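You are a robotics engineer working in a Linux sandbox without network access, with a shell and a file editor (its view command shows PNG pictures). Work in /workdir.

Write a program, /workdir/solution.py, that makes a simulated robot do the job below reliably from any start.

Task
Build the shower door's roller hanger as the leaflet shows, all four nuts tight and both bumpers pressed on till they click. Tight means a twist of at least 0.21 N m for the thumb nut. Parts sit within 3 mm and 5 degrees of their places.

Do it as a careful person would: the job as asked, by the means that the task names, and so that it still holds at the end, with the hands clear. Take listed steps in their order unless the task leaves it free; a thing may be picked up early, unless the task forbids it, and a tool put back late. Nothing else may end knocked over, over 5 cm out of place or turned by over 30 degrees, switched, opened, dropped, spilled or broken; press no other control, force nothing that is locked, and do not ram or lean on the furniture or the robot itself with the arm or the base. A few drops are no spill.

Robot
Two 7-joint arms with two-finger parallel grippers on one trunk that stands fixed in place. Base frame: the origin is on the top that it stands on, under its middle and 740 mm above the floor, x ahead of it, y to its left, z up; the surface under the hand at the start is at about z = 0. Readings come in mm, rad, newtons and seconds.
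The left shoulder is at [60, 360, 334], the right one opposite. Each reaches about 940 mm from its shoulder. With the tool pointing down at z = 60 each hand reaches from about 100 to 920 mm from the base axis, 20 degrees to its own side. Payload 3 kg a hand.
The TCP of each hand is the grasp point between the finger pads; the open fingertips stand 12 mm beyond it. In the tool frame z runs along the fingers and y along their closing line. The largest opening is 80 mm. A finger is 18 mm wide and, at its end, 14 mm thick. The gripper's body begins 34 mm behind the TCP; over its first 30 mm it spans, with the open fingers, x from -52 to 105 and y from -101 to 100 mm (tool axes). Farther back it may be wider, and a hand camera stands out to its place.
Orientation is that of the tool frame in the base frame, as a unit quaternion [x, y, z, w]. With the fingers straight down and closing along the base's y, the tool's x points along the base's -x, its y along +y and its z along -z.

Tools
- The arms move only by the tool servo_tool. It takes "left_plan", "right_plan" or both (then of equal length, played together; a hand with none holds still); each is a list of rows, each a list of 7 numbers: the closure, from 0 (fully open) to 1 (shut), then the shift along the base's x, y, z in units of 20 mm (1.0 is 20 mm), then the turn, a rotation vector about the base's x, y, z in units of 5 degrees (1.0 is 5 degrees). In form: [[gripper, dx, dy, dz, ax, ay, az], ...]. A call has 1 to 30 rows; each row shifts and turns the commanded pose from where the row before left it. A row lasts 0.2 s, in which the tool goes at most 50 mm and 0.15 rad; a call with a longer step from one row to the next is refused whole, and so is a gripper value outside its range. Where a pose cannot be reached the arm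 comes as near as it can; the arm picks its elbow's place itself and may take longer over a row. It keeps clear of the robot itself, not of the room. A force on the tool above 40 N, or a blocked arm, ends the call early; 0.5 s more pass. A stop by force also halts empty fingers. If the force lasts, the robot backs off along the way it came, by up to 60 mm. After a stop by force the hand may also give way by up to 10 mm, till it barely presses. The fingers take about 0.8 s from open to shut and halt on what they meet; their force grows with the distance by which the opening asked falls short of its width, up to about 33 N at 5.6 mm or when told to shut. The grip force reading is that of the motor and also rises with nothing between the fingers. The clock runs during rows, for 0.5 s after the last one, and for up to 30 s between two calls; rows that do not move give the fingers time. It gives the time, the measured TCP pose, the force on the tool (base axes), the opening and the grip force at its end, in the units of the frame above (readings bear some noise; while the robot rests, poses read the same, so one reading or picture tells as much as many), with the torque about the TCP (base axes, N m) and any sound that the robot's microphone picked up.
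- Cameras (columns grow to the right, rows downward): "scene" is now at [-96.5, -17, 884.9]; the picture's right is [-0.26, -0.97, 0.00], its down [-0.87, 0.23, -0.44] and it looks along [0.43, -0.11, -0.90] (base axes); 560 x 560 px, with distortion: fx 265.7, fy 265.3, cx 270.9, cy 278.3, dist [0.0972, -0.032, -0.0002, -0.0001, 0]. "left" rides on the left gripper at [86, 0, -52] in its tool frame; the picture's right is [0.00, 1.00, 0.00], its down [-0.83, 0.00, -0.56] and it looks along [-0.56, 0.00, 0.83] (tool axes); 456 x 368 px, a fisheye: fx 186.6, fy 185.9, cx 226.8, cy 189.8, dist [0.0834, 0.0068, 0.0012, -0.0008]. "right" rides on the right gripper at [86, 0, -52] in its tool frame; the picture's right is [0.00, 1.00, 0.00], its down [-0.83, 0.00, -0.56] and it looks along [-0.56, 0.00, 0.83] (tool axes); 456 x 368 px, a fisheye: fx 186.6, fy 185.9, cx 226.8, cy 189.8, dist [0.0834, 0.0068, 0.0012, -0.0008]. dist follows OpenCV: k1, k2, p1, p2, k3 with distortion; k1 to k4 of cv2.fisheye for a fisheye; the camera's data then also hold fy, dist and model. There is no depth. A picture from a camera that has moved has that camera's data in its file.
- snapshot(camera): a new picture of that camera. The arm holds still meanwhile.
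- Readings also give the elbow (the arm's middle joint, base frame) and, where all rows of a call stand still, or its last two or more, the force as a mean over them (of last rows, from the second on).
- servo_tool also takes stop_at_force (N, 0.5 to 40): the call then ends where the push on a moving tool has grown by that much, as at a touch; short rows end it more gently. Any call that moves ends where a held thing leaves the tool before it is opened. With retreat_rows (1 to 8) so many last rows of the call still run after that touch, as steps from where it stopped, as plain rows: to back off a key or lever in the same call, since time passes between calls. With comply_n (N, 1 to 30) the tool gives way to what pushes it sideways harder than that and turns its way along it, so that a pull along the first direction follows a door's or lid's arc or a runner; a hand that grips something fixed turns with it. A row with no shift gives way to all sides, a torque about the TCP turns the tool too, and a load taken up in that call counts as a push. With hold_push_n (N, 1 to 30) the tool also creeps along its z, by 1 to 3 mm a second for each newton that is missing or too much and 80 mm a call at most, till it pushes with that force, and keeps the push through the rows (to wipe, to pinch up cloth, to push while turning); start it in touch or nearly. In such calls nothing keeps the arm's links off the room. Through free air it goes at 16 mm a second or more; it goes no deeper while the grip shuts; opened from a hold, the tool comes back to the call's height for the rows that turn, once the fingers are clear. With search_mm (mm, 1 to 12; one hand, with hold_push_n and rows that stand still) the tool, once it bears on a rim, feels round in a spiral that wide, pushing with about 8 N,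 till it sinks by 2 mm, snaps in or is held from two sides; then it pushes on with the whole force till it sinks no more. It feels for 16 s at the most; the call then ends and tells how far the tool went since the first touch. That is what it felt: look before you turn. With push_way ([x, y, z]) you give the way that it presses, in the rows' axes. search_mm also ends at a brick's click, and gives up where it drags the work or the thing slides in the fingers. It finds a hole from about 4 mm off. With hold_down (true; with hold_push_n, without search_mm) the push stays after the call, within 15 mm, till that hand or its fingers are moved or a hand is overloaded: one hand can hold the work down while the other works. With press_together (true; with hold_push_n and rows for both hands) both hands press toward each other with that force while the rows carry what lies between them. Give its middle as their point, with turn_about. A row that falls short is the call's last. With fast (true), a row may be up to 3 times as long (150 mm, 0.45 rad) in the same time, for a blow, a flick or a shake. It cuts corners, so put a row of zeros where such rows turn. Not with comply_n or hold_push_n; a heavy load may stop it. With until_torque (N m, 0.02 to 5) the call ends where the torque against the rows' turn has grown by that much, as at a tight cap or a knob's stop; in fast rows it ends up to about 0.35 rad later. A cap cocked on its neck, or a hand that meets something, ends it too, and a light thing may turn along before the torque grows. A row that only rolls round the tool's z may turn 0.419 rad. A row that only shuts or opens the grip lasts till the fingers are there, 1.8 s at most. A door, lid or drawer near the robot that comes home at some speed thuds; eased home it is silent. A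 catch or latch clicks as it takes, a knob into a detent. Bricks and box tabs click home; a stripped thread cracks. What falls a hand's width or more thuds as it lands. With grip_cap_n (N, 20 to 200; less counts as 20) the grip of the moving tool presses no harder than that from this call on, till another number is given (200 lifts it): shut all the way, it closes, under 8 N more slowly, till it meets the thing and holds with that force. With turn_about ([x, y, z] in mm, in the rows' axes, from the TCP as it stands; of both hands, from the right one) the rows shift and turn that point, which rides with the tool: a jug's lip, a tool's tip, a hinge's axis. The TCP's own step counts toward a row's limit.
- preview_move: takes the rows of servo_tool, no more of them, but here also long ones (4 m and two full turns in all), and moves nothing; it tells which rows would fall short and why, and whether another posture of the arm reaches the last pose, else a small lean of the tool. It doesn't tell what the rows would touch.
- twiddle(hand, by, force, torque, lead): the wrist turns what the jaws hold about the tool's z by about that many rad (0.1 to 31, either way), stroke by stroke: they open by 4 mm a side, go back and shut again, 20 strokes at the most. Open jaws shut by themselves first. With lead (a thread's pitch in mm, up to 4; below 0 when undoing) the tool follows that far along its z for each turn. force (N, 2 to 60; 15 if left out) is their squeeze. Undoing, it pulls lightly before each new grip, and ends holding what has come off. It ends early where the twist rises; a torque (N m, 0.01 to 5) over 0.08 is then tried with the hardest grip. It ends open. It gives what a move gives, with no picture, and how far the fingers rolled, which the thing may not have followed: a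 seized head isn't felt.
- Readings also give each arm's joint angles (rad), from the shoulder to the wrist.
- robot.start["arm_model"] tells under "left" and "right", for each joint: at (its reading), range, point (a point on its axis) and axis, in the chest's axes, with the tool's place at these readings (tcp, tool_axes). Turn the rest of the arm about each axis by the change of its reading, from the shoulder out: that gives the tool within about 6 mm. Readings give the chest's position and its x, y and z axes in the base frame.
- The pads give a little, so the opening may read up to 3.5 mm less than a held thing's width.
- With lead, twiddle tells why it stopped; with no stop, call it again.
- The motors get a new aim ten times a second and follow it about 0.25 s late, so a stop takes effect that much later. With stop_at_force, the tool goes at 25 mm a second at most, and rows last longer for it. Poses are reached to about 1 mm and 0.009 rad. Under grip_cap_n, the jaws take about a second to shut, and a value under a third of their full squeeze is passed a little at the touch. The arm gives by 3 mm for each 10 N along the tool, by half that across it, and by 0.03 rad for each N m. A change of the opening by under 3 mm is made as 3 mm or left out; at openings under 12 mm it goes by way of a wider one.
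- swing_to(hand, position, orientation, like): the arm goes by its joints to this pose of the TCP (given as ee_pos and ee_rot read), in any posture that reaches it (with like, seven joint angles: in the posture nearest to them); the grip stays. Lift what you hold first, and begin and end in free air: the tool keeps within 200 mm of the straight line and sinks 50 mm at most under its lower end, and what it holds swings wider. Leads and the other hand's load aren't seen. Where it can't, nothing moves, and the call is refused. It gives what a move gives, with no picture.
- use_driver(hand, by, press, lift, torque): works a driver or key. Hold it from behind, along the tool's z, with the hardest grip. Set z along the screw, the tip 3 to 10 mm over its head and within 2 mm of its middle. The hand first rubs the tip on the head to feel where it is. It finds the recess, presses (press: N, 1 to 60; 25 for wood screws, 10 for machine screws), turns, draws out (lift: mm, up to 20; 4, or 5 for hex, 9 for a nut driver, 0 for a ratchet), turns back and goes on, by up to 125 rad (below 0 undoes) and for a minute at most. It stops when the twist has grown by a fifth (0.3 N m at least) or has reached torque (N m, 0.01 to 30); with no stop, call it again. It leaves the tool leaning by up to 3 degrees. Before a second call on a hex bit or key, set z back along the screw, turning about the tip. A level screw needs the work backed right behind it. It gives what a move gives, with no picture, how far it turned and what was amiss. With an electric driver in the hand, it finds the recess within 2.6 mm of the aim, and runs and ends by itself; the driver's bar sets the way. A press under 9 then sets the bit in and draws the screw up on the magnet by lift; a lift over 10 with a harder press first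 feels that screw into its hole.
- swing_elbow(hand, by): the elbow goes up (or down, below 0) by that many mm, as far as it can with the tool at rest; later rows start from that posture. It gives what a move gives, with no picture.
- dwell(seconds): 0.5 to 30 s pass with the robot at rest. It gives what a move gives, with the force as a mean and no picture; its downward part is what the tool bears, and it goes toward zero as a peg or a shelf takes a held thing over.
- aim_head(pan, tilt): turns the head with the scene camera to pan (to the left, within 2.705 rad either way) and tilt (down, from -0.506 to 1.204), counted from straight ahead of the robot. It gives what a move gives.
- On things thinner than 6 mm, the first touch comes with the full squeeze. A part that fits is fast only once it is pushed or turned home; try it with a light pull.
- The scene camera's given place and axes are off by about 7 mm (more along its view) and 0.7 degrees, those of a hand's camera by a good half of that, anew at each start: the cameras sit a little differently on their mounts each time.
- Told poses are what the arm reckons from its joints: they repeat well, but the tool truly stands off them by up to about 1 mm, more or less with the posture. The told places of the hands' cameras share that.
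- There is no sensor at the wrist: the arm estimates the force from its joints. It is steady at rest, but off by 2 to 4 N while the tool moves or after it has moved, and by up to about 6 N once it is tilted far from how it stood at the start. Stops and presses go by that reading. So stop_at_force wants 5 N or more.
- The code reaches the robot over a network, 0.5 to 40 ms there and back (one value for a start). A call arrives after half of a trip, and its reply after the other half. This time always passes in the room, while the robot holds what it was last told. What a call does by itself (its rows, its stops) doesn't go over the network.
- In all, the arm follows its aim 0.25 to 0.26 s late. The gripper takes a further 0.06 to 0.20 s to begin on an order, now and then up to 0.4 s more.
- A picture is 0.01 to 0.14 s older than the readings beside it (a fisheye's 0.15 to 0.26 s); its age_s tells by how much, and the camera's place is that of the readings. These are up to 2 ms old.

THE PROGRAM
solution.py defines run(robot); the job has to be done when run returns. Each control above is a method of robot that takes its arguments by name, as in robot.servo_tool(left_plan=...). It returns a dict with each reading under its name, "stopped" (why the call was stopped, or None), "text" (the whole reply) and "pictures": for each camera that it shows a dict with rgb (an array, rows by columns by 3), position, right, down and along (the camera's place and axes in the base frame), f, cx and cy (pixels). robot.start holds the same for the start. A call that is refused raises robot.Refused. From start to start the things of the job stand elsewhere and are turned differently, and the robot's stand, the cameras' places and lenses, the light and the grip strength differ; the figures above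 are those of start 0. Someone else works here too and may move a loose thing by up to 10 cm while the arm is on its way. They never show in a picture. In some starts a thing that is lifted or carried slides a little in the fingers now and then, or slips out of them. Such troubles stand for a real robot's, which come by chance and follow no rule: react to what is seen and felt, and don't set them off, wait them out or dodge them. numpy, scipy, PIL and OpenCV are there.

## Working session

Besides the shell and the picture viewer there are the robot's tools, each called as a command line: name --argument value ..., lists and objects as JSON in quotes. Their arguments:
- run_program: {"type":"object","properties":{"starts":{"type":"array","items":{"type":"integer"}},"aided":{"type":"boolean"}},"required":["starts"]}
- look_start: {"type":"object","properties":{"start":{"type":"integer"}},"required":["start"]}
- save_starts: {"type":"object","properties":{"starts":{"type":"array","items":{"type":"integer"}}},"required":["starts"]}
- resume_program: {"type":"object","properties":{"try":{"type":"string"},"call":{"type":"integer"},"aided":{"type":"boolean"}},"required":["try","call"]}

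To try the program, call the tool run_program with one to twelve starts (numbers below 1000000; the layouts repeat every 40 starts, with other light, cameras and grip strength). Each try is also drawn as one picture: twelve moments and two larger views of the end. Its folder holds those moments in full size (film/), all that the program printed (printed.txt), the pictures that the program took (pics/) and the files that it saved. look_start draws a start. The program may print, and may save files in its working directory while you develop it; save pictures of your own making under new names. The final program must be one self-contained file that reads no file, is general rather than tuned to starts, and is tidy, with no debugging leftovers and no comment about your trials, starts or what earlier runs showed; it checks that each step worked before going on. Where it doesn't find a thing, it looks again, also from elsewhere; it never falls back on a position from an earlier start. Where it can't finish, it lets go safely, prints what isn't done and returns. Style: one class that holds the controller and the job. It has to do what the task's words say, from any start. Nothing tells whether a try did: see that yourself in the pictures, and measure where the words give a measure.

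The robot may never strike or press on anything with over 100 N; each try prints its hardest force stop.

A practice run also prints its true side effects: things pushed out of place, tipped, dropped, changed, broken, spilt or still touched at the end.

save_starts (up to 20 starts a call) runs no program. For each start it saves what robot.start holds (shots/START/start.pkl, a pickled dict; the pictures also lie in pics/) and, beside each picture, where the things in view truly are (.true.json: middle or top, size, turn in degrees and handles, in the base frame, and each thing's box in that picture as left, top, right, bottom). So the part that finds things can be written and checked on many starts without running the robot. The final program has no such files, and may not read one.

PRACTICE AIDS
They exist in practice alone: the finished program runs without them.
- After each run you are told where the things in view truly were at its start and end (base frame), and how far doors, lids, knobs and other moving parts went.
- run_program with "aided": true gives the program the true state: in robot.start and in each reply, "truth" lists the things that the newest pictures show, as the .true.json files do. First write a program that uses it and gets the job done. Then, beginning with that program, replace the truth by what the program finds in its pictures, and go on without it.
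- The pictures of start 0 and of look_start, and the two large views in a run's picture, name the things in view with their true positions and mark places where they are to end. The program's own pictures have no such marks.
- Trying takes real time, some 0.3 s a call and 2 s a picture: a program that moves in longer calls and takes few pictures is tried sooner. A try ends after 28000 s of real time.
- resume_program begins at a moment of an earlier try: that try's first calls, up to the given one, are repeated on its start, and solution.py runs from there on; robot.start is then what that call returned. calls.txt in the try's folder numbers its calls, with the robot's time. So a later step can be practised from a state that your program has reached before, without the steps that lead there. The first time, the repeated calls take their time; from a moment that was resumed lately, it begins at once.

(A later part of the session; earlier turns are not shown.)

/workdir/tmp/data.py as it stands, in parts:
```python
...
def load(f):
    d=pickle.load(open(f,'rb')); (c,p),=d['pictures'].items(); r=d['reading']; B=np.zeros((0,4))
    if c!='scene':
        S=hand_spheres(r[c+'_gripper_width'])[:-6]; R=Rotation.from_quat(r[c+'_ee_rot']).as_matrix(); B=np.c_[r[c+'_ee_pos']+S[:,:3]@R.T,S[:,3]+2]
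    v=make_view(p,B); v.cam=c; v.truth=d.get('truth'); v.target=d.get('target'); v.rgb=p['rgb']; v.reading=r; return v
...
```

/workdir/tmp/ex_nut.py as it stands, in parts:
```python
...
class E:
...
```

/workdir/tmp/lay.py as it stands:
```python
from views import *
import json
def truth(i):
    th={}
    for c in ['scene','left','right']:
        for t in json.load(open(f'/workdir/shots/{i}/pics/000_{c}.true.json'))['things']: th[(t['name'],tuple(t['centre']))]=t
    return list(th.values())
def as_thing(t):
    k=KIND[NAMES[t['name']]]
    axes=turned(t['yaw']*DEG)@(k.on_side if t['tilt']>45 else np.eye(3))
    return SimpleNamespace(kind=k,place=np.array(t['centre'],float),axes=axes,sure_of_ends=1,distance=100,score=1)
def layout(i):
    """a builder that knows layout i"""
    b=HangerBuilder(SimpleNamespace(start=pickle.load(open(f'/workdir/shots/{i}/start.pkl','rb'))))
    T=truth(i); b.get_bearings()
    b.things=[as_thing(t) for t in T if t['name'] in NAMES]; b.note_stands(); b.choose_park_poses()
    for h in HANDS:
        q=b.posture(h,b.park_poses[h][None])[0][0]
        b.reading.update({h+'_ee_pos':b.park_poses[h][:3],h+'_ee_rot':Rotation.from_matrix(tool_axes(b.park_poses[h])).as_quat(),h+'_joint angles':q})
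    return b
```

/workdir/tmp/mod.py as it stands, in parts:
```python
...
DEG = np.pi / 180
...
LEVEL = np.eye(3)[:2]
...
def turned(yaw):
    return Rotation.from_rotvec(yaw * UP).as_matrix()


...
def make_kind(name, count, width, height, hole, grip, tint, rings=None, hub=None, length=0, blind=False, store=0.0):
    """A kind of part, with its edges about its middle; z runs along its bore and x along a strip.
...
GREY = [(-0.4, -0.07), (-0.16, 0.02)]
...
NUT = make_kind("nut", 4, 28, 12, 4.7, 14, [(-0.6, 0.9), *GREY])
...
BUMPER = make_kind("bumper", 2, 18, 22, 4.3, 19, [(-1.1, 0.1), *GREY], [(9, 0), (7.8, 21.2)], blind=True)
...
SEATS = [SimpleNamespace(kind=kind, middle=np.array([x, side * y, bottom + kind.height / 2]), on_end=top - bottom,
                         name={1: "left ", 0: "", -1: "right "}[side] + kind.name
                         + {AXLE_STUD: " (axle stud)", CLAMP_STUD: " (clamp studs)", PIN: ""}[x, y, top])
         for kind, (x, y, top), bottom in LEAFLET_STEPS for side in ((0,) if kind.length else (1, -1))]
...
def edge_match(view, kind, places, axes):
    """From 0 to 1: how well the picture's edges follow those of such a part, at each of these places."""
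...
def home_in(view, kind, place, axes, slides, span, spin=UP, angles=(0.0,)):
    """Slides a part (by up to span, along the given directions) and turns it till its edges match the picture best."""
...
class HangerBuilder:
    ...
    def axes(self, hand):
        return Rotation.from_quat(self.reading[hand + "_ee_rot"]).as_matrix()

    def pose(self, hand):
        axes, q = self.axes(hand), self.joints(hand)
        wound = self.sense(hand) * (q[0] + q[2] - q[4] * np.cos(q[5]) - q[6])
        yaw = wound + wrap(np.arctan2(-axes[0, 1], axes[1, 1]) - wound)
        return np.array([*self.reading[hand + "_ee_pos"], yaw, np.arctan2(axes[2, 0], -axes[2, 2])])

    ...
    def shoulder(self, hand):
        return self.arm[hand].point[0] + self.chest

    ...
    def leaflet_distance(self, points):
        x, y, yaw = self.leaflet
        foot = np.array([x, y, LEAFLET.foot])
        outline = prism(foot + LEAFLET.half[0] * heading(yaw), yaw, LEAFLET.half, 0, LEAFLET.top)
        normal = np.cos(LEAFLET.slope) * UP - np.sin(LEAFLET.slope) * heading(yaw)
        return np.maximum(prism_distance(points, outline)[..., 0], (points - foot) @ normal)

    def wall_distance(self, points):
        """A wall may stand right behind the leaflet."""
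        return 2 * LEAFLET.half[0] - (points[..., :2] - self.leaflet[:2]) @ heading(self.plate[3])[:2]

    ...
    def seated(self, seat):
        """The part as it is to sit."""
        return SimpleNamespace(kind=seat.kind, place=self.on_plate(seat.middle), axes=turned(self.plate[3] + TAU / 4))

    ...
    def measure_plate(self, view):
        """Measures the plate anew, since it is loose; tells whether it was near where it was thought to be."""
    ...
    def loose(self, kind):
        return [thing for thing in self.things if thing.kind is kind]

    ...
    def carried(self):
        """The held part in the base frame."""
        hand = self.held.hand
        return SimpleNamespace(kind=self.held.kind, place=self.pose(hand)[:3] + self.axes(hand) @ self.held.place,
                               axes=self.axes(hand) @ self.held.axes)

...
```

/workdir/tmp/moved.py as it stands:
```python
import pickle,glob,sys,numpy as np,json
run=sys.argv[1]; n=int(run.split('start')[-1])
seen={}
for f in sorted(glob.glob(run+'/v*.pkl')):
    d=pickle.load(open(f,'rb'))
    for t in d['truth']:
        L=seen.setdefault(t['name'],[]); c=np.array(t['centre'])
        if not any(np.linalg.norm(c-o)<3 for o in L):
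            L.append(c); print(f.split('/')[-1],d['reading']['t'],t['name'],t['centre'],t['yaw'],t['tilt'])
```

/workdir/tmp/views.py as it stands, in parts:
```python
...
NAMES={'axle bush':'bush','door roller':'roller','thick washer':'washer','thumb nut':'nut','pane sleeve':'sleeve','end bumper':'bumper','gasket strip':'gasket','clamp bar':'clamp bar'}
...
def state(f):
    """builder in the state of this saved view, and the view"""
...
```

```bash
cd /workdir && R=runs/020_start12; awk '/===== clamp bar/{f=1} /===== left nut \(clamp/{f=0} f' $R/log.txt | cut -c1-190; python3 tmp/moved.py $R | grep "clamp bar"; echo; R=runs/020_start19; awk '/===== left bush/{f=1} /===== left roller/{f=0} f' $R/log.txt | grep -v preview | cut -c1-190;  python3 tmp/moved.py $R | grep "bush"; grep -c preview $R/log.txt; grep preview $R/log.txt | sed -n '1p;8p;30p' | cut -c1-250
```

```text
789 #489 ===== clamp bar (clamp studs)
789 #489   hands ['right'] 0.0
792 #493   v60 map [ 435. -245.  123.] gas0 cla1 rol0 was0 bus0 sle0 nut2 bum2 cpu 0.85
792 #493 seize right clamp bar [ 407.61 -163.77   15.  ] axis [0. 0. 1.] score 0.63 yaw/lean [111.24   0.  ]
799 #499   width 31.4 [-0.26  0.    9.  ]
805 #504   v61 face_seat in hand: truth-belief (tool) [-1.22 -0.25  0.41] tilt 1
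805 #504 hold 0.47 0.47
810 #507 lower clamp bar (clamp studs) 0.0 0.0 1.23 17
813 #511 on stud clamp bar (clamp studs) 0.55 [ 0.  -0.8  5.5] 0.93
813 #511 MISHAP the clamp bar (clamp studs) is not seen in its seat
815 #513 ===== clamp bar (clamp studs)
815 #513   hands ['right'] 0.0
817 #517 on stud clamp bar (clamp studs) 0.55 [ 0.  -0.8  6. ] 1.0
817 #517 seize right clamp bar [246.84  51.45  30.88] axis [0. 0. 1.] score 0 yaw/lean [88.22  0.  ]
824 #523 MISHAP the fingers did not close on the clamp bar
826 #526 ===== clamp bar (clamp studs)
826 #526   hands ['right'] 0.0
829 #530 on stud clamp bar (clamp studs) 0.55 [ 0.  -0.8  2. ] 0.96
v001_calibrate.pkl 13.0 clamp bar [408.0, -163.0, 15.0] -68.0 0
v061_face_seat.pkl 805.1 clamp bar [248.0, 53.0, 81.0] -91.0 1
v062_fasten.pkl 812.6 clamp bar [247.0, 53.0, 25.0] -91.0 0
v084_fasten.pkl 1224.3 clamp bar [247.0, 50.0, 25.0] -91.0 0

131 #77 ===== left bush (axle stud)
137 #81   v15 map [403. -39. 108.] gas1 cla1 rol2 was2 bus2 sle2 nut4 bum2 cpu 0.57
137 #81 seize right bush [462.49  15.03  10.  ] axis [0. 0. 1.] score 0.5 yaw/lean [45.  0.]
145 #87   width 14.2 [0.06 0.   9.4 ]
149 #92   v16 face_seat in hand: truth-belief (tool) [ 0.49 -0.08  0.3 ] tilt 0
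149 #92 hold 0.41 0.44
155 #95 lower left bush (axle stud) 0.0 0.0 1.49 36
158 #99 on stud left bush (axle stud) 0.43 [-0.8  0.   1.5] 0.62
158 #99 ===== right bush (axle stud)
164 #103   v18 map [259. 229.  52.] gas1 cla1 rol2 was2 bus1 sle2 nut4 bum2 cpu 0.28
164 #103 seize right bush [161.76 290.89  10.  ] axis [0. 0. 1.] score 0.39 yaw/lean [150. -32.]
170 #108 MISHAP the fingers do not get down round the bush
172 #110 ===== right bush (axle stud)
177 #114   v19 map [243. 237. 210.] gas1 cla1 rol2 was2 bus1 sle2 nut4 bum2 cpu 0.7
183 #118   v20 map [259. 227.  52.] gas1 cla1 rol2 was2 bus1 sle2 nut4 bum2 cpu 0.53
183 #118 seize right bush [162.06 290.93  10.  ] axis [0. 0. 1.] score 0.38 yaw/lean [150. -32.]
190 #124   width 14.2 [ 4.67 -0.   10.4 ]
192 #125 set_down
195 #129   v21 set_down in hand: truth-belief (tool) [ 0.76  0.44 -0.83] tilt 0
195 #129   v21 map [242.  78.  61.] gas1 cla1 rol2 was2 bus0 sle2 nut4 bum2 cpu 0.19
202 #135   v22 map [253.  56.  53.] gas1 cla1 rol2 was2 bus0 sle2 nut4 bum2 cpu 0.51
207 #139   v23 map [161. 167. 209.] gas1 cla1 rol2 was2 bus1 sle2 nut4 bum2 cpu 0.8
211 #143   v24 map [122. 142. 108.] gas1 cla1 rol2 was2 bus1 sle2 nut4 bum2 cpu 0.5
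211 #143 seize right bush [199.85 159.24  10.  ] axis [0. 0. 1.] score 0.51 yaw/lean [15.  0.]
216 #146   width 14.1 [ 0.1 -0.   9.6]
222 #151   v25 face_seat in hand: truth-belief (tool) [0.28 0.55 0.6 ] tilt 0
222 #151 hold 0.42 0.42
229 #156 lower right bush (axle stud) 0.0 0.0 0.41 36
232 #160 on stud right bush (axle stud) 0.44 [-0.8 -0.8  2.5] 0.69
v001_calibrate.pkl 10.6 axle bush [162.0, 290.0, 10.0] 178.0 0
v001_calibrate.pkl 10.6 axle bush [462.0, 15.0, 10.0] 41.0 0
v016_face_seat.pkl 149.2 axle bush [356.0, 20.0, 81.0] 4.0 0
v017_fasten.pkl 157.8 axle bush [356.0, 20.0, 18.0] 3.0 0
v021_set_down.pkl 195.4 axle bush [200.0, 159.0, 56.0] 148.0 0
v022_set_down.pkl 201.5 axle bush [200.0, 159.0, 10.0] 147.0 0
v025_face_seat.pkl 221.8 axle bush [354.0, -120.0, 80.0] 178.0 0
v026_fasten.pkl 232.3 axle bush [356.0, -120.0, 18.0] 178.0 0
v080_fasten.pkl 1009.0 axle bush [353.0, -119.0, 18.0] 176.0 0
130
83 #46   preview left_ left hand would fall short: row 2, 3, 4, 5, 6, 7, 8, 9, 10, 11, 12, 13, 14, 15, 16, 17, 18, 19, 20, 21, 22, 23, 24, 25, 26, 27 (row 2: the arm would meet the robot's body
828 #575   preview left_ left hand would fall short: row 22, 23, 24, 25 (row 22: the arm would meet the other arm; short by 28.0 mm and 0.052 rad; another posture of the arm reaches the last pose
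828 #597   preview left_ left hand would fall short: row 25, 26, 27 (row 25: the arm would meet the other arm; short by 18.0 mm and 0.0 rad; another posture of the arm reaches the last pose)
```

```bash
cd /workdir && R=runs/020_start22; grep -v "preview\|stroke\|hold\|in hand\|width\|twiddle\|on stud\|lower" $R/log.txt | awk '$1>640' | cut -c1-150 | sed 's/gas. cla. rol. was. bus. sle. //; s/axis \[0. 0. 1.\] //; s/cpu.*//' | awk '/ map /{printf "%s ", $1$5$6$7$8; next} {print}' | cut -c1-260
```

```text
679 #413 ===== gasket (clamp studs)
683[153.-117.120.] 683 #417 seize left gasket [  99.2  -182.18   14.  ] score 0.67 yaw/lean [-130.5    0. ]
703 #433 ===== left sleeve (clamp studs)
708[517.394.108.]nut2 708 #437 seize left sleeve [454.45 330.06   5.  ] score 0.64 yaw/lean [-135.    0.]
738 #462 ===== right sleeve (clamp studs)
752[351.285.61.]nut2 752 #469 seize right sleeve [270.37 365.4    5.  ] score 0.5 yaw/lean [135. -25.]
761 #476 set_down
765[320.154.64.]nut2 770[337.143.59.]nut2 774[282.127.102.]nut2 774 #490 seize right sleeve [240.38 199.71   5.  ] score 0.61 yaw/lean [120.   0.]
796 #509 ===== clamp bar (clamp studs)
812[208.-161.118.] 812 #516 seize left clamp bar [ 152.08 -227.8    15.  ] score 0.55 yaw/lean [-130.4    0. ]
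826 #527 MISHAP the clamp bar has tipped between the fingers
827 #528 ===== clamp bar (clamp studs)
827 #528 set_down
834[493.331.61.]nut2 840[503.351.55.]nut2 854[398.168.102.]nut2 854 #545 seize right clamp bar [439.79 239.15   3.  ] score 0.7 yaw/lean [59.9  0. ]
877 #562 ===== left nut (clamp studs)
877 #564 STOPPED servo_tool stopped in row 12 (right hand): the arm was blocked; the commanded pose is now the measured one t 881.8 [60.2, 840.2, 299.
882 #564 MISHAP the right arm was stopped on its way
884 #566 ===== left nut (clamp studs)
884 #568 STOPPED servo_tool stopped in row 3 (right hand): the arm was blocked; the commanded pose is now the measured one t 886.5 [60.4, 840.1, 299.4
886 #568 MISHAP the right arm was stopped on its way
888 #570 ===== left nut (clamp studs)
888 #572 STOPPED servo_tool stopped in row 3 (right hand): the arm was blocked (forearm on something outside); the commanded pos t 892.3 [60.2, 840.1,
892 #572 MISHAP the right arm was stopped on its way
892 #572 ===== left nut (clamp studs)
896 #575 swing right
929[-28.-102.143.] 929 #581 seize left nut [-12.28 -94.85   6.  ] score 0.81 yaw/lean [-150.   50.]
937 #586 set_down
941[-225.-71.160.]nut1 947[-254.-87.144.]nut2 953[-155.-56.109.]nut2 953 #600 seize left nut [-239.46  -79.63    6.  ] score 0.58 yaw/lean [-165.    0.]
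981 #609 swing left
1087 #658 ===== right nut (clamp studs)
1087 #658   hands ['right'] 0.0
1103[3.-191.138.] 1103 #668 seize right nut [   5.58 -187.83    6.  ] score 0.74 yaw/lean [45. 42.]
1112 #675 set_down
1119 #677 MISHAP there is no free spot for the nut
1140 #678 ===== right nut (clamp studs)
1140 #678   hands ['right'] 0.0
1140 #678 set_down
1147[166.199.149.]nut0 1153[195.199.138.]nut1 1159[201.117.103.]nut1 1159 #692 seize right nut [200.26 200.77   6.  ] score 0.58 yaw/lean [90.  0.]
1312 #798 ===== left bumper
1319[119.168.61.]nut0 1319 #802 seize right bumper [  9.41 142.91   8.36] axis [ 0.53  0.84 -0.06] score 0.55 yaw/lean [192.6 -25. ]
1327 #809 set_down
1332[281.153.74.]nut0 1338[293.144.70.]nut0 1342[313.219.61.]nut0 1342 #823 seize right bumper [199.16 197.14   8.36] axis [-0.97 -0.22 -0.06] score 0.69 yaw/lean [192.6 -25. ]
1350 #830 set_down
1357[351.77.60.]nut0 1362[341.58.56.]nut0 1369[467.249.61.]nut0 1369 #844 seize right bumper [403.34 154.28   8.36] axis [ 0.5   0.86 -0.06] score 0.55 yaw/lean [240. -25.]
1378 #851 set_down
1385[360.107.152.]nut0 1392[359.142.136.]nut0 1404[360.42.107.]nut0 1404 #867 seize right bumper [360.4 125.7  11. ] score 0.7 yaw/lean [90.  0.]
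1426 #886 SOUND ['heard: snap']
1429 #886 push 25 -0.84 snap
1432 #890 ===== right bumper
1432 #890   hands ['right'] 0.0
1439 #893 swing right
1455[0.-142.143.] 1455 #898 seize left bumper [  29.64 -141.57    8.36] axis [-0.09 -0.99 -0.06] score 0.64 yaw/lean [ 2.46 30.  ]
1463 #905 set_down
1513[-187.-71.161.]nut0 1519[-216.-89.145.]nut0 1536 #926 swing left
1576[-251.13.88.]nut0 1576 #932 seize left bumper [-199.3   -79.67    8.36] axis [ 0.48 -0.87  0.06] score 0.63 yaw/lean [-60.96 -12.  ]
1584 #939 set_down
1589[-198.9.99.]nut0 1595[-193.11.97.]nut0 1598[-227.-12.131.]nut0 1598 #953 seize left bumper [-280.39  -40.49    8.36] axis [0.86 0.5  0.06] score 0.6 yaw/lean [-150.   15.]
1605 #958 set_down
1608[-243.24.128.]nut0 1615[-248.16.127.]nut0 1619[-223.63.66.]nut0 1626[-335.-146.66.]nut0 1647 #982 swing left
1702[-282.44.114.]nut0 1706[-279.-38.146.]nut0 1706 #997 seize left bumper [-280.    -39.03    8.36] axis [-0.51 -0.86 -0.06] score 0.67 yaw/lean [-120.96   42.  ]
1714 #1003 set_down
1723[-414.-95.58.]nut0 1729[-434.-107.50.]nut0 1735[-78.-79.221.]nut0 
```

```bash
cd /workdir/tmp && cat > t2.py <<'EOF'
from lay import *
for i in range(40):
    b=layout(i); print(i,'plate',b.plate[:2],round(b.plate[3]/DEG),'wall',[round(float(b.wall_distance(b.shoulder(h)))) for h in HANDS],'leaflet',[round(float(b.leaflet_distance(b.shoulder(h)*[1,1,0]))) for h in HANDS],end=' | ' if i%2==0 else '\n')
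EOF
python3 t2.py
```

```text
0 plate [324. -52.] 0 wall [686, 686] leaflet [516, 513] | 1 plate [328. 104.] 0 wall [698, 698] leaflet [509, 589]
2 plate [328.  48.] 0 wall [650, 650] leaflet [446, 542] | 3 plate [268. 116.] 0 wall [634, 634] leaflet [464, 477]
4 plate [284.  48.] 0 wall [622, 622] leaflet [436, 493] | 5 plate [312.   4.] 0 wall [690, 690] leaflet [515, 522]
6 plate [340.  48.] 0 wall [678, 678] leaflet [512, 503] | 7 plate [340.  48.] 0 wall [706, 706] leaflet [521, 550]
8 plate [328. 144.] 0 wall [686, 686] leaflet [511, 521] | 9 plate [324.  64.] 0 wall [698, 698] leaflet [519, 546]
10 plate [312.  52.] 0 wall [666, 666] leaflet [468, 546] | 11 plate [328. -52.] 0 wall [686, 686] leaflet [521, 509]
12 plate [276.  36.] 0 wall [626, 626] leaflet [446, 469] | 13 plate [324.  48.] 0 wall [658, 658] leaflet [459, 572]
14 plate [340.  56.] 0 wall [702, 702] leaflet [505, 557] | 15 plate [328. -44.] 0 wall [694, 694] leaflet [538, 510]
16 plate [332. -44.] 0 wall [690, 690] leaflet [601, 485] | 17 plate [324. -52.] 0 wall [678, 678] leaflet [514, 503]
18 plate [340. -48.] 0 wall [710, 710] leaflet [552, 524] | 19 plate [344. -56.] 0 wall [722, 722] leaflet [563, 541]
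20 plate [ 324. -132.] 0 wall [650, 650] leaflet [473, 497] | 21 plate [340. 152.] 0 wall [714, 714] leaflet [526, 587]
22 plate [196.  16.] -45 wall [736, 227] leaflet [537, 214] | 23 plate [332.  68.] 0 wall [674, 674] leaflet [462, 550]
24 plate [328. -52.] 0 wall [686, 686] leaflet [524, 509] | 25 plate [324. -16.] 0 wall [682, 682] leaflet [555, 474]
26 plate [ 304. -260.] 0 wall [662, 662] leaflet [650, 457] | 27 plate [332. -44.] 0 wall [706, 706] leaflet [519, 555]
28 plate [276.  -4.] 0 wall [658, 658] leaflet [489, 486] | 29 plate [340. -48.] 0 wall [710, 710] leaflet [550, 528]
30 plate [324.  60.] 0 wall [698, 698] leaflet [514, 549] | 31 plate [348. -48.] 0 wall [730, 730] leaflet [559, 555]
32 plate [320. -52.] 0 wall [670, 670] leaflet [509, 490] | 33 plate [352.  36.] 0 wall [690, 690] leaflet [520, 536]
34 plate [332.  44.] 0 wall [718, 718] leaflet [535, 559] | 35 plate [332. -56.] 0 wall [706, 706] leaflet [550, 519]
36 plate [328. -48.] 0 wall [702, 702] leaflet [538, 522] | 37 plate [332. 104.] 0 wall [694, 694] leaflet [501, 570]
38 plate [ 356. -240.] 0 wall [730, 730] leaflet [651, 532] | 39 plate [328. 160.] 0 wall [686, 686] leaflet [495, 651]
```

```bash
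cd /workdir && R=runs/020_start22; awk '$1>=1319 && $1<=1380' $R/log.txt | cut -c1-220 | head -30; awk '$1>=1455' $R/log.txt | grep preview | cut -c1-200 | awk 'NR%6==1' | head; cd tmp; cat > t1.py <<'EOF'
from views import *
import re
for f in sorted(glob.glob('../runs/020_start22/v*.pkl')):
    d=pickle.load(open(f,'rb'))
    if 1319<=d['reading']['t']<=1400:
        b,v=state(f); print(f[-18:],v.t,[(t['centre'],t['yaw'],t['tilt']) for t in v.truth if 'bumper' in t['name'] and t['centre'][1]>0],[(t.place,t.axes[:,2],round(t.sure_of_ends,2)) for t in b.loose(BUMPER) if t.place[1]>0], b.held and b.held.axes[:,2], b.pose('right')[3:]/DEG)
EOF
python3 t1.py
```

```text
1319 #802   v76 map [119. 168.  61.] gas0 cla0 rol0 was0 bus0 sle0 nut0 bum2 cpu 0.45
1319 #802 seize right bumper [  9.41 142.91   8.36] axis [ 0.53  0.84 -0.06] score 0.55 yaw/lean [192.6 -25. ]
1326 #808   width 21.5 [2.79 0.   7.46]
1327 #809 set_down
1332 #813   v77 set_down in hand: truth-belief (tool) [ 0.26  0.54 -1.23] tilt 99
1332 #813   v77 map [281. 153.  74.] gas0 cla0 rol0 was0 bus0 sle0 nut0 bum1 cpu 0.02
1338 #819   v78 map [293. 144.  70.] gas0 cla0 rol0 was0 bus0 sle0 nut0 bum2 cpu 0.49
1342 #823   v79 map [313. 219.  61.] gas0 cla0 rol0 was0 bus0 sle0 nut0 bum2 cpu 0.44
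1342 #823 seize right bumper [199.16 197.14   8.36] axis [-0.97 -0.22 -0.06] score 0.69 yaw/lean [192.6 -25. ]
1349 #829   width 14.8 [ 0.98 -0.    7.95]
1350 #830 set_down
1357 #834   v80 set_down in hand: truth-belief (tool) [ 1.63 -0.01 -1.4 ] tilt 89
1357 #834   v80 map [351.  77.  60.] gas0 cla0 rol0 was0 bus0 sle0 nut0 bum1 cpu 0.02
1362 #840   v81 map [341.  58.  56.] gas0 cla0 rol0 was0 bus0 sle0 nut0 bum2 cpu 0.26
1369 #844   v82 map [467. 249.  61.] gas0 cla0 rol0 was0 bus0 sle0 nut0 bum2 cpu 0.45
1369 #844 seize right bumper [403.34 154.28   8.36] axis [ 0.5   0.86 -0.06] score 0.55 yaw/lean [240. -25.]
1376 #850   width 14.5 [5.27 0.   5.87]
1378 #851 set_down
1626 #977   preview left_ left hand would fall short: row 5, 6, 7, 8, 9, 10, 11, 12, 13, 14, 15, 16, 17, 18, 19, 20, 21, 22, 23, 24, 25, 26, 27, 28, 29, 30 (row 5: the arm would meet the robot's b
rt22/v076_pick.pkl 1319.1 [([11.0, 142.0, 9.0], -126.0, 93)] [] None [192.66 -24.97]
/v077_set_down.pkl 1332.4 [([201.0, 199.0, 55.0], -121.0, 99)] [] [ 0.66 -0.71 -0.25] [149.91 -19.91]
/v078_set_down.pkl 1338.1 [([202.0, 199.0, 9.0], -99.0, 93)] [] None [149.95 -20.31]
rt22/v079_pick.pkl 1341.8 [([202.0, 199.0, 9.0], -99.0, 93)] [] None [190.94 -24.84]
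/v080_set_down.pkl 1356.6 [([399.0, 158.0, 55.0], 168.0, 89)] [] [-0.89 -0.    0.47] [ 59.77 -28.37]
/v081_set_down.pkl 1362.3 [([404.0, 155.0, 9.0], -25.0, 93)] [] None [ 60.12 -27.69]
rt22/v082_pick.pkl 1369.4 [([404.0, 155.0, 9.0], -25.0, 93)] [] None [236.58 -25.17]
/v083_set_down.pkl 1385.3 [([360.0, 121.0, 61.0], 142.0, 17)] [] [ 0.93  0.   -0.37] [89.82 50.3 ]
/v084_set_down.pkl 1392.2 [([360.0, 125.0, 11.0], 139.0, 0)] [] None [89.93 50.05]
```

```bash
cd /workdir && for s in 7 29; do grep -B24 -A1 "does not go on" runs/020_start$s/log.txt | grep -v preview | cut -c1-150 | awk '/lower/{printf "%s,%s:%s ", $6,$7,$8; next} {print}'; echo; done; grep -h "lower.*bumper" runs/020_start*/log.txt | awk '{print $6,$7,$8}' | grep -c "^0.0 0.0"; for s in runs/020_start*; do echo -n "${s#*start}: "; grep "lower" $s/log.txt | awk '{k=$4" "$5; n[k]++} END{for(k in n) if(n[k]>(k~/nut/?2:1)) printf "%s x%d; ",k,n[k]; print ""}'; done; grep -h " hold " runs/020_start*/log.txt | awk '$5-$4>0.08{print $4,$5}' | tr '\n' ';'
```

```text
1262 #795 set_down
1270 #799   v84 set_down in hand: truth-belief (tool) [-0.47  0.62 -0.65] tilt 18
1270 #799   v84 map [ 193. -157.  150.] gas0 cla0 rol0 was0 bus0 sle0 nut0 bum0 cpu 0.01
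1276 #805   v85 map [ 223. -174.  133.] gas0 cla0 rol0 was0 bus0 sle0 nut0 bum1 cpu 0.61
1281 #809   v86 map [223. -87. 109.] gas0 cla0 rol0 was0 bus0 sle0 nut0 bum1 cpu 0.32
1281 #809 seize left bumper [ 204.11 -162.14   11.  ] axis [0. 0. 1.] score 0.64 yaw/lean [-105.    0.]
1288 #815   width 15.6 [-0.04  0.    8.3 ]
1295 #820   v87 face_seat in hand: truth-belief (tool) [ 0.72 -0.02  0.6 ] tilt 1
1295 #820 hold 0.25 0.27
0.0,0.0:10.32 1.2,0.0:10.32 -1.2,0.0:10.12 0.6,-1.05:9.62 0.6,1.05:10.62 -0.6,-1.05:9.62 -0.6,1.05:11.12 1.8,-1.05:10.12 1.8,1.05:11.72 -1.8,-1.05:9.32 -1.8,1.05:10.52 2.4,0.0:11.92 -2.4,0.0:10.12 0.0,-2.1:10.62 0.0,2.1:11.82 1349 #877 MISHAP the right bumper does not go on
1351 #879 ===== right bumper

902 #567 set_down
910 #571   v65 set_down in hand: truth-belief (tool) [ 0.5  0.4 -1.3] tilt 17
910 #571   v65 map [ 195. -198.  153.] gas0 cla0 rol0 was0 bus0 sle0 nut0 bum1 cpu 0.08
915 #577   v66 map [ 229. -196.  137.] gas0 cla0 rol0 was0 bus0 sle0 nut0 bum2 cpu 0.51
922 #581   v67 map [ 247. -134.  113.] gas0 cla0 rol0 was0 bus0 sle0 nut0 bum2 cpu 0.33
922 #581 seize left bumper [ 204.93 -200.41   11.  ] axis [0. 0. 1.] score 0.64 yaw/lean [-120.    0.]
927 #585   width 14.7 [0.4 0.  8. ]
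933 #590   v68 face_seat in hand: truth-belief (tool) [-0.47  0.28 -0.8 ] tilt 1
933 #590 hold 0.19 0.28
0.0,0.0:7.48 1.2,0.0:7.68 -1.2,0.0:9.08 0.6,-1.05:7.08 0.6,1.05:8.18 -0.6,-1.05:7.28 -0.6,1.05:8.68 1.8,-1.05:7.98 1.8,1.05:8.98 -1.8,-1.05:7.88 -1.8,1.05:8.98 2.4,0.0:7.78 -2.4,0.0:9.18 0.0,-2.1:7.68 0.0,2.1:9.08 998 #655 MISHAP the left bumper does not go on
1000 #657 ===== left bumper

19
1: left washer x5; 
12: left bumper x2; 
14: left sleeve x3; right bumper x2; left bumper x2; 
19: right bumper x2; right sleeve x2; left washer x3; left bumper x2; right washer x3; 
22: left sleeve x2; left bumper x2; right nut x3; right bush x2; 
26: 
28: left nut x3; left bush x2; left washer x2; gasket (clamp x3; left bumper x5; right bush x2; 
29: right sleeve x2; left bumper x21; right washer x2; 
3: left sleeve x7; right bumper x5; left bush x2; left bumper x2; 
4: 
5: left sleeve x4; right bumper x8; left bumper x2; 
7: right bumper x16; left bush x2; left washer x3; gasket (clamp x3; left bumper x2; right bush x5; 
0.37 0.46;0.25 0.33;0.03 0.53;0.2 0.29;0.19 0.28;0.23 0.4;
```

```bash
cd /workdir && for s in 7 29; do grep -A14 "does not go on" runs/020_start$s/log.txt | grep -v "preview\|map" | cut -c1-150; echo; done; for s in 3 5 28; do grep "lower.*bumper\|push" runs/020_start$s/log.txt | awk '/lower/{printf "%s,%s:%s ", $6,$7,$8; next} {print $3,$4,$5,$6}'; done; cat tmp/an3.py | head -30
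```

```text
1349 #877 MISHAP the right bumper does not go on
1351 #879 ===== right bumper
1351 #879 set_down
1355 #883   v88 set_down in hand: truth-belief (tool) [ 1.08 -0.7   0.5 ] tilt 4
1364 #893 seize left bumper [ 198.22 -119.36   11.  ] axis [0. 0. 1.] score 0.7 yaw/lean [-210.    0.]
1372 #899   width 15.6 [-0.25  0.    8.3 ]
1376 #904   v91 face_seat in hand: truth-belief (tool) [ 1.27  0.4  -0.7 ] tilt 0
1376 #904 hold 0.29 0.3
1382 #909 lower right bumper 0.0 0.0 1.65 10
1382 #910 SOUND ['heard: snap']
1384 #910 push 25 -1.95 snap
1387 #914 on stud right bumper 0.54 [ 0.8 -0.8  2.5] 1.0

998 #655 MISHAP the left bumper does not go on
1000 #657 ===== left bumper
1000 #657 set_down
1004 #661   v69 set_down in hand: truth-belief (tool) [-0.27  0.28 -0.8 ] tilt 1
1015 #671 seize left bumper [200.31 -40.49  11.  ] axis [0. 0. 1.] score 0.68 yaw/lean [-150.    0.]
1022 #677   width 14.7 [-0.65  0.    8.3 ]
1028 #682   v72 face_seat in hand: truth-belief (tool) [-0.33 -0.06 -0.1 ] tilt 1
1028 #682 hold 0.17 0.24
1032 #685 lower left bumper 0.0 0.0 8.01 10
1037 #690 lower left bumper 1.2 0.0 8.51 10
1042 #695 lower left bumper -1.2 0.0 8.01 10
1046 #700 lower left bumper 0.6 -1.05 7.71 10

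0.0,0.0:9.08 1.2,0.0:1.88 push 25 -0.22 snap
0.0,0.0:8.76 1.2,0.0:8.36 -1.2,0.0:10.16 0.6,-1.05:8.76 0.6,1.05:1.46 push 25 -1.24 snap
0.0,0.0:8.7 1.2,0.0:1.1 push 25 -1.2 snap
0.0,0.0:8.07 1.2,0.0:7.47 -1.2,0.0:8.67 0.6,-1.05:8.17 0.6,1.05:8.07 -0.6,-1.05:8.57 -0.6,1.05:8.27 1.8,-1.05:1.37 push 25 -1.53 snap
0.0,0.0:6.82 1.2,0.0:7.12 -1.2,0.0:7.42 0.6,-1.05:8.72 0.6,1.05:0.42 push 25 -0.58 snap
0.0,0.0:1.52 push 25 0.42 snap
from views import *
rows=[]
for f in sorted(glob.glob('/workdir/runs/019_*/v*_fasten.pkl')):
    b,v=state(f); seat=SEATS[len(b.done)]
    if seat.kind not in (NUT,BUMPER,BUSH): continue
    before=b.plate.copy(); ok=b.measure_plate(v); s=b.seated(seat)
    T=[t for t in v.truth if NAMES.get(t['name'])==seat.kind.name]
    if not T: continue
    t=min(T,key=lambda t:np.linalg.norm(t['centre']-s.place)); d=t['centre']-s.place
    if np.linalg.norm(d[:2])>3: continue
    rows.append((seat.name,d@turned(b.plate[3]),d@b.axes(v.camera),v.camera,b.plate-before))
    if seat.kind is BUMPER: print(f[18:40],seat.name,v.camera,'plate',d@turned(b.plate[3]),'tool',d@b.axes(v.camera),'moved',(b.plate-before)*[1,1,1,57],'yaw',(b.pose(v.camera)[3]-b.plate[3])/DEG%360//1,t['tilt'])
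for n in dict.fromkeys(r[0] for r in rows):
    R=[r for r in rows if r[0]==n]; print(n,len(R),'plate',np.mean([r[1] for r in R],0),np.std([r[1] for r in R],0),'tool',np.mean([r[2] for r in R],0),np.std([r[2] for r in R],0),'moved',np.percentile([np.hypot(*r[4][:2]) for r in R],[50,90]))
```

```bash
cd /workdir/tmp && cat > an7.py <<'EOF'
from views import *
import re,sys
for run in sorted(glob.glob(f'/workdir/runs/{sys.argv[1]}_*')):
    log=open(run+'/log.txt').read()
    for f in sorted(glob.glob(run+'/v*_face_seat.pkl')):
        d=pickle.load(open(f,'rb'))
        if d['done']<14 or not d['held']: continue
        b,v=state(f); seat=SEATS[len(b.done)]; b.measure_plate(v); k=int(f[-17:-14])
        loc=[];tru=[]
        for s in b.done:
            T=[t for t in v.truth if NAMES.get(t['name'])==s.kind.name and np.linalg.norm(t['centre']-b.seated(s).place)<4]
            if T and s.kind in (NUT,BUMPER): loc.append(b.seated(s).place[:2]); tru.append(T[0]['centre'][:2])
        loc,tru=np.array(loc),np.array(tru,float)
        if len(loc)<2: continue
        a,c=loc-loc.mean(0),tru-tru.mean(0); ang=np.arctan2(np.sum(a[:,0]*c[:,1]-a[:,1]*c[:,0]),np.sum(a*c))
        pin=b.seated(seat).place; true=tru.mean(0)+turned(ang)[:2,:2]@(pin[:2]-loc.mean(0))
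        C=b.carried(); t=min([t for t in v.truth if 'bumper' in t['name']],key=lambda t:np.linalg.norm(t['centre']-C.place))
        yaw=b.pose(v.camera)[3]; R=turned(yaw)[:2,:2]
        need=(true-pin[:2])-(t['centre']-C.place)[:2]
        seg=log.split(f'v{k} face_seat')[1].split('=====')[0]; L=re.findall(r'lower \w+ bumper (\S+) (\S+) (\S+)',seg)
        print(run[-7:],seat.name[:5],v.camera[0],len(loc),'pin err',(true-pin[:2])@R,'needed probe',need@R,'tries',len(L),L[0][2] if L else '',L[-1] if L else '','yaw',round((yaw-b.plate[3])/DEG%360))
EOF
python3 an7.py 020
```

```text
start12 left  r 4 pin err [ 0.1  -0.24] needed probe [ 1.18 -0.5 ] tries 2 8.76 ('1.2', '0.0', '0.96') yaw 255
start12 right l 5 pin err [-0.85  0.41] needed probe [-0.38  0.09] tries 1 1.1 ('0.0', '0.0', '1.1') yaw 120
start14 left  l 4 pin err [ 0.29 -0.7 ] needed probe [ 0.77 -1.19] tries 2 8.06 ('1.2', '0.0', '1.06') yaw 269
start14 right r 5 pin err [-0.    0.42] needed probe [1.18 0.78] tries 2 8.41 ('1.2', '0.0', '1.51') yaw 60
start19 left  r 4 pin err [ 1.   -0.14] needed probe [1.95 0.03] tries 2 8.71 ('1.2', '0.0', '1.41') yaw 240
start19 right l 5 pin err [-0.21 -1.  ] needed probe [ 0.94 -0.86] tries 2 8.11 ('1.2', '0.0', '1.31') yaw 120
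start22 left  r 4 pin err [-0.08 -0.37] needed probe [ 0.43 -0.06] tries 2 7.96 ('1.2', '0.0', '0.96') yaw 270
start28 left  l 4 pin err [0.28 1.09] needed probe [0.43 0.31] tries 5 6.82 ('0.6', '1.05', '0.42') yaw 270
start28 right l 5 pin err [-0.92 -1.27] needed probe [-0.59 -1.09] tries 1 1.52 ('0.0', '0.0', '1.52') yaw 120
start29 left  l 4 pin err [ 0.69 -0.31] needed probe [ 0.23 -0.59] tries 15 7.48 ('0.0', '2.1', '9.08') yaw 270
start29 left  l 4 pin err [ 0.3  -1.08] needed probe [-0.02 -1.02] tries 6 8.01 ('-0.6', '-1.05', '0.71') yaw 300
start29 right r 5 pin err [ 0.05 -0.05] needed probe [0.84 0.51] tries 1 0.97 ('0.0', '0.0', '0.97') yaw 60
_start3 left  r 4 pin err [ 0.59 -0.31] needed probe [-0.39  0.26] tries 2 9.08 ('1.2', '0.0', '1.88') yaw 255
_start3 right r 5 pin err [1.14 0.99] needed probe [-0.02  1.28] tries 5 8.76 ('0.6', '1.05', '1.46') yaw 75
_start5 left  l 4 pin err [ 0.64 -0.75] needed probe [ 1.33 -0.31] tries 2 8.7 ('1.2', '0.0', '1.1') yaw 270
_start5 right l 5 pin err [-0.3   0.38] needed probe [ 0.88 -0.19] tries 8 8.07 ('1.8', '-1.05', '1.37') yaw 120
_start7 left  r 4 pin err [0.17 0.18] needed probe [1.26 0.72] tries 2 10.23 ('1.2', '0.0', '2.43') yaw 255
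_start7 right l 5 pin err [-1.07 -1.05] needed probe [-0.35 -1.03] tries 15 10.32 ('0.0', '2.1', '11.82') yaw 120
_start7 right l 5 pin err [-0.92 -0.52] needed probe [ 0.35 -0.91] tries 1 1.65 ('0.0', '0.0', '1.65') yaw 150
```

```bash
cd /workdir/tmp && cat > an8.py <<'EOF'
import glob,re,sys,numpy as np,collections
np.set_printoptions(suppress=True,precision=2)
D=collections.defaultdict(list); P=collections.defaultdict(list)
for f in sorted(sum((glob.glob(f'/workdir/runs/{r}_*/log.txt') for r in sys.argv[1:]),[])):
    kind=None; last=None
    for l in open(f):
        m=re.search(r'seize \w+ (\D+?) \[',l)
        if m: kind=m.group(1)
        m=re.search(r'face_seat in hand: truth-belief \(tool\) \[(.*?)\]',l)
        if m: D[kind].append(np.array(m.group(1).split(),float))
        m=re.search(r' lower .*? (\S+) (\S+) (\S+) (\S+)$',l)
        if m: last=(float(m.group(1)),float(m.group(2)))
        elif last and ('on stud' in l or 'stroke' in l or 'push' in l): P[kind].append(last); last=None
for k in D:
    a=np.array(D[k]); a=a[np.abs(a).max(1)<3]; print('%-10s'%k,len(a),a.mean(0),a.std(0),collections.Counter(P[k]).most_common(5))
EOF
python3 an8.py 020
cat > t1.py <<'EOF'
from views import *
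for f in sorted(glob.glob('../runs/020_start*/v*_fasten.pkl')):
    d=pickle.load(open(f,'rb'))
    if d['done'] not in (8,11): continue
    b,v=state(f); seat=SEATS[len(b.done)]; b.measure_plate(v); part=b.seated(seat)
    hs=np.arange(-1,9,1.0); sc=[edge_match(v,seat.kind,part.place+np.mgrid[-0.8:0.9:0.8,-0.8:0.9:0.8,h:h+.1].reshape(3,-1).T,part.axes).max() for h in hs]
    print(f[12:20],seat.kind.name[:3],np.array(sc))
EOF
python3 t1.py | sort -k2,2
```

```text
bush       22 [ 0.29 -0.15 -0.  ] [0.55 0.36 0.36] [((0.0, 0.0), 16), ((1.2, 0.0), 5), ((0.6, 1.05), 1)]
roller     22 [ 0.21 -0.03 -0.04] [0.73 0.35 0.33] [((0.0, 0.0), 22)]
washer     22 [-0.29  0.06 -0.09] [0.95 0.38 0.25] [((0.0, 0.0), 16), ((-1.2, 0.0), 3), ((1.2, 0.0), 2), ((0.6, 1.05), 1)]
nut        41 [0.4  0.17 0.01] [0.83 0.46 0.38] [((0.0, 0.0), 39), ((1.2, 0.0), 2)]
gasket     10 [-0.32  0.09 -0.15] [0.63 0.5  0.27] [((0.0, 0.0), 8), ((-1.2, 0.0), 2)]
sleeve     20 [-0.1  -0.1  -0.16] [0.74 0.56 0.3 ] [((0.0, 0.0), 14), ((1.2, 0.0), 3), ((-1.2, 0.0), 1), ((-0.6, 1.05), 1), ((0.6, -1.05), 1)]
clamp bar  10 [ 0.07  0.01 -0.03] [0.63 0.36 0.52] [((0.0, 0.0), 10)]
bumper     19 [ 0.48 -0.03 -0.17] [0.71 0.41 0.56] [((1.2, 0.0), 9), ((0.0, 0.0), 4), ((0.6, 1.05), 2), ((-0.6, -1.05), 1), ((1.8, -1.05), 1)]
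start1/v cla [0.5  0.55 0.58 0.59 0.56 0.54 0.55 0.55 0.52 0.46]
start12/ cla [0.45 0.5  0.52 0.54 0.54 0.54 0.56 0.56 0.54 0.5 ]
start14/ cla [0.56 0.58 0.6  0.57 0.52 0.48 0.44 0.4  0.38 0.37]
start19/ cla [0.48 0.54 0.6  0.61 0.58 0.55 0.53 0.49 0.45 0.39]
start22/ cla [0.54 0.58 0.59 0.55 0.49 0.45 0.42 0.39 0.37 0.4 ]
start28/ cla [0.44 0.5  0.53 0.54 0.51 0.5  0.49 0.46 0.42 0.39]
start29/ cla [0.55 0.59 0.59 0.55 0.49 0.45 0.42 0.38 0.43 0.47]
start3/v cla [0.52 0.56 0.59 0.54 0.51 0.49 0.45 0.39 0.38 0.34]
start5/v cla [0.56 0.59 0.59 0.54 0.5  0.47 0.43 0.38 0.35 0.34]
start7/v cla [0.53 0.59 0.66 0.67 0.62 0.57 0.53 0.48 0.43 0.42]
start1/v gas [0.47 0.52 0.57 0.61 0.63 0.62 0.61 0.59 0.57 0.54]
start12/ gas [0.43 0.48 0.55 0.6  0.61 0.6  0.59 0.57 0.55 0.53]
start14/ gas [0.58 0.63 0.67 0.69 0.68 0.66 0.63 0.61 0.59 0.56]
start19/ gas [0.48 0.53 0.59 0.64 0.66 0.65 0.64 0.62 0.59 0.56]
start22/ gas [0.46 0.51 0.56 0.62 0.66 0.66 0.65 0.63 0.61 0.57]
start28/ gas [0.44 0.5  0.57 0.62 0.65 0.65 0.65 0.62 0.58 0.55]
start29/ gas [0.52 0.58 0.61 0.64 0.64 0.63 0.63 0.62 0.59 0.54]
start3/v gas [0.55 0.62 0.67 0.68 0.67 0.65 0.64 0.61 0.57 0.55]
start5/v gas [0.49 0.56 0.62 0.64 0.67 0.66 0.64 0.62 0.58 0.54]
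start7/v gas [0.49 0.55 0.6  0.63 0.62 0.61 0.6  0.59 0.56 0.53]
```

```bash
cd /workdir/tmp && cat > t1.py <<'EOF'
from views import *
V=[]
for f in sorted(glob.glob('../runs/020_start*/v*_pick.pkl')):
    d=pickle.load(open(f,'rb'))
    if d['done']<14: continue
    b,v=state(f); T=[t for t in v.truth if 'bumper' in t['name'] and t['tilt']<5 and t['centre'][2]<13 and np.linalg.norm((t['centre']-b.pose(v.camera)[:3])[:2])<10]
    if T: V.append((b,v,np.array(T[0]['centre'],float)))
print(len(V))
for rings in ([(9,0),(7.8,21.2)],[(9,0),(7.8,22)],[(9,0),(7.5,21.5)],[(9,0),(7.2,22)],[(9,0),(7.5,22)],[(9,0),(8,21)],[(9.3,0),(7.8,21.6)]):
    K=make_kind("bumper", 2, 18, 22, 4.3, 19, [(-1.1, 0.1), *GREY], rings, blind=True); E=[];S=[]
    for b,v,c in V:
        t=home_in(v,K,c,np.eye(3),LEVEL,3); E.append((c-t.place)@b.axes(v.camera)); S.append(t.score)
    print(rings,np.mean(E,0),np.std(E,0),np.mean(S).round(3))
EOF
python3 t1.py
```

```text
19
[(9, 0), (7.8, 21.2)] [ 0.3 -0.2  0. ] [0.73 0.7  0.  ] 0.657
[(9, 0), (7.8, 22)] [-0.   -0.21  0.  ] [0.72 0.69 0.  ] 0.633
[(9, 0), (7.5, 21.5)] [ 0.34 -0.21  0.  ] [0.76 0.68 0.  ] 0.648
[(9, 0), (7.2, 22)] [ 0.31 -0.21  0.  ] [0.76 0.68 0.  ] 0.629
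[(9, 0), (7.5, 22)] [ 0.16 -0.22  0.  ] [0.76 0.68 0.  ] 0.641
[(9, 0), (8, 21)] [ 0.28 -0.21  0.  ] [0.74 0.69 0.  ] 0.672
[(9.3, 0), (7.8, 21.6)] [ 0.35 -0.2   0.  ] [0.74 0.69 0.  ] 0.625
```

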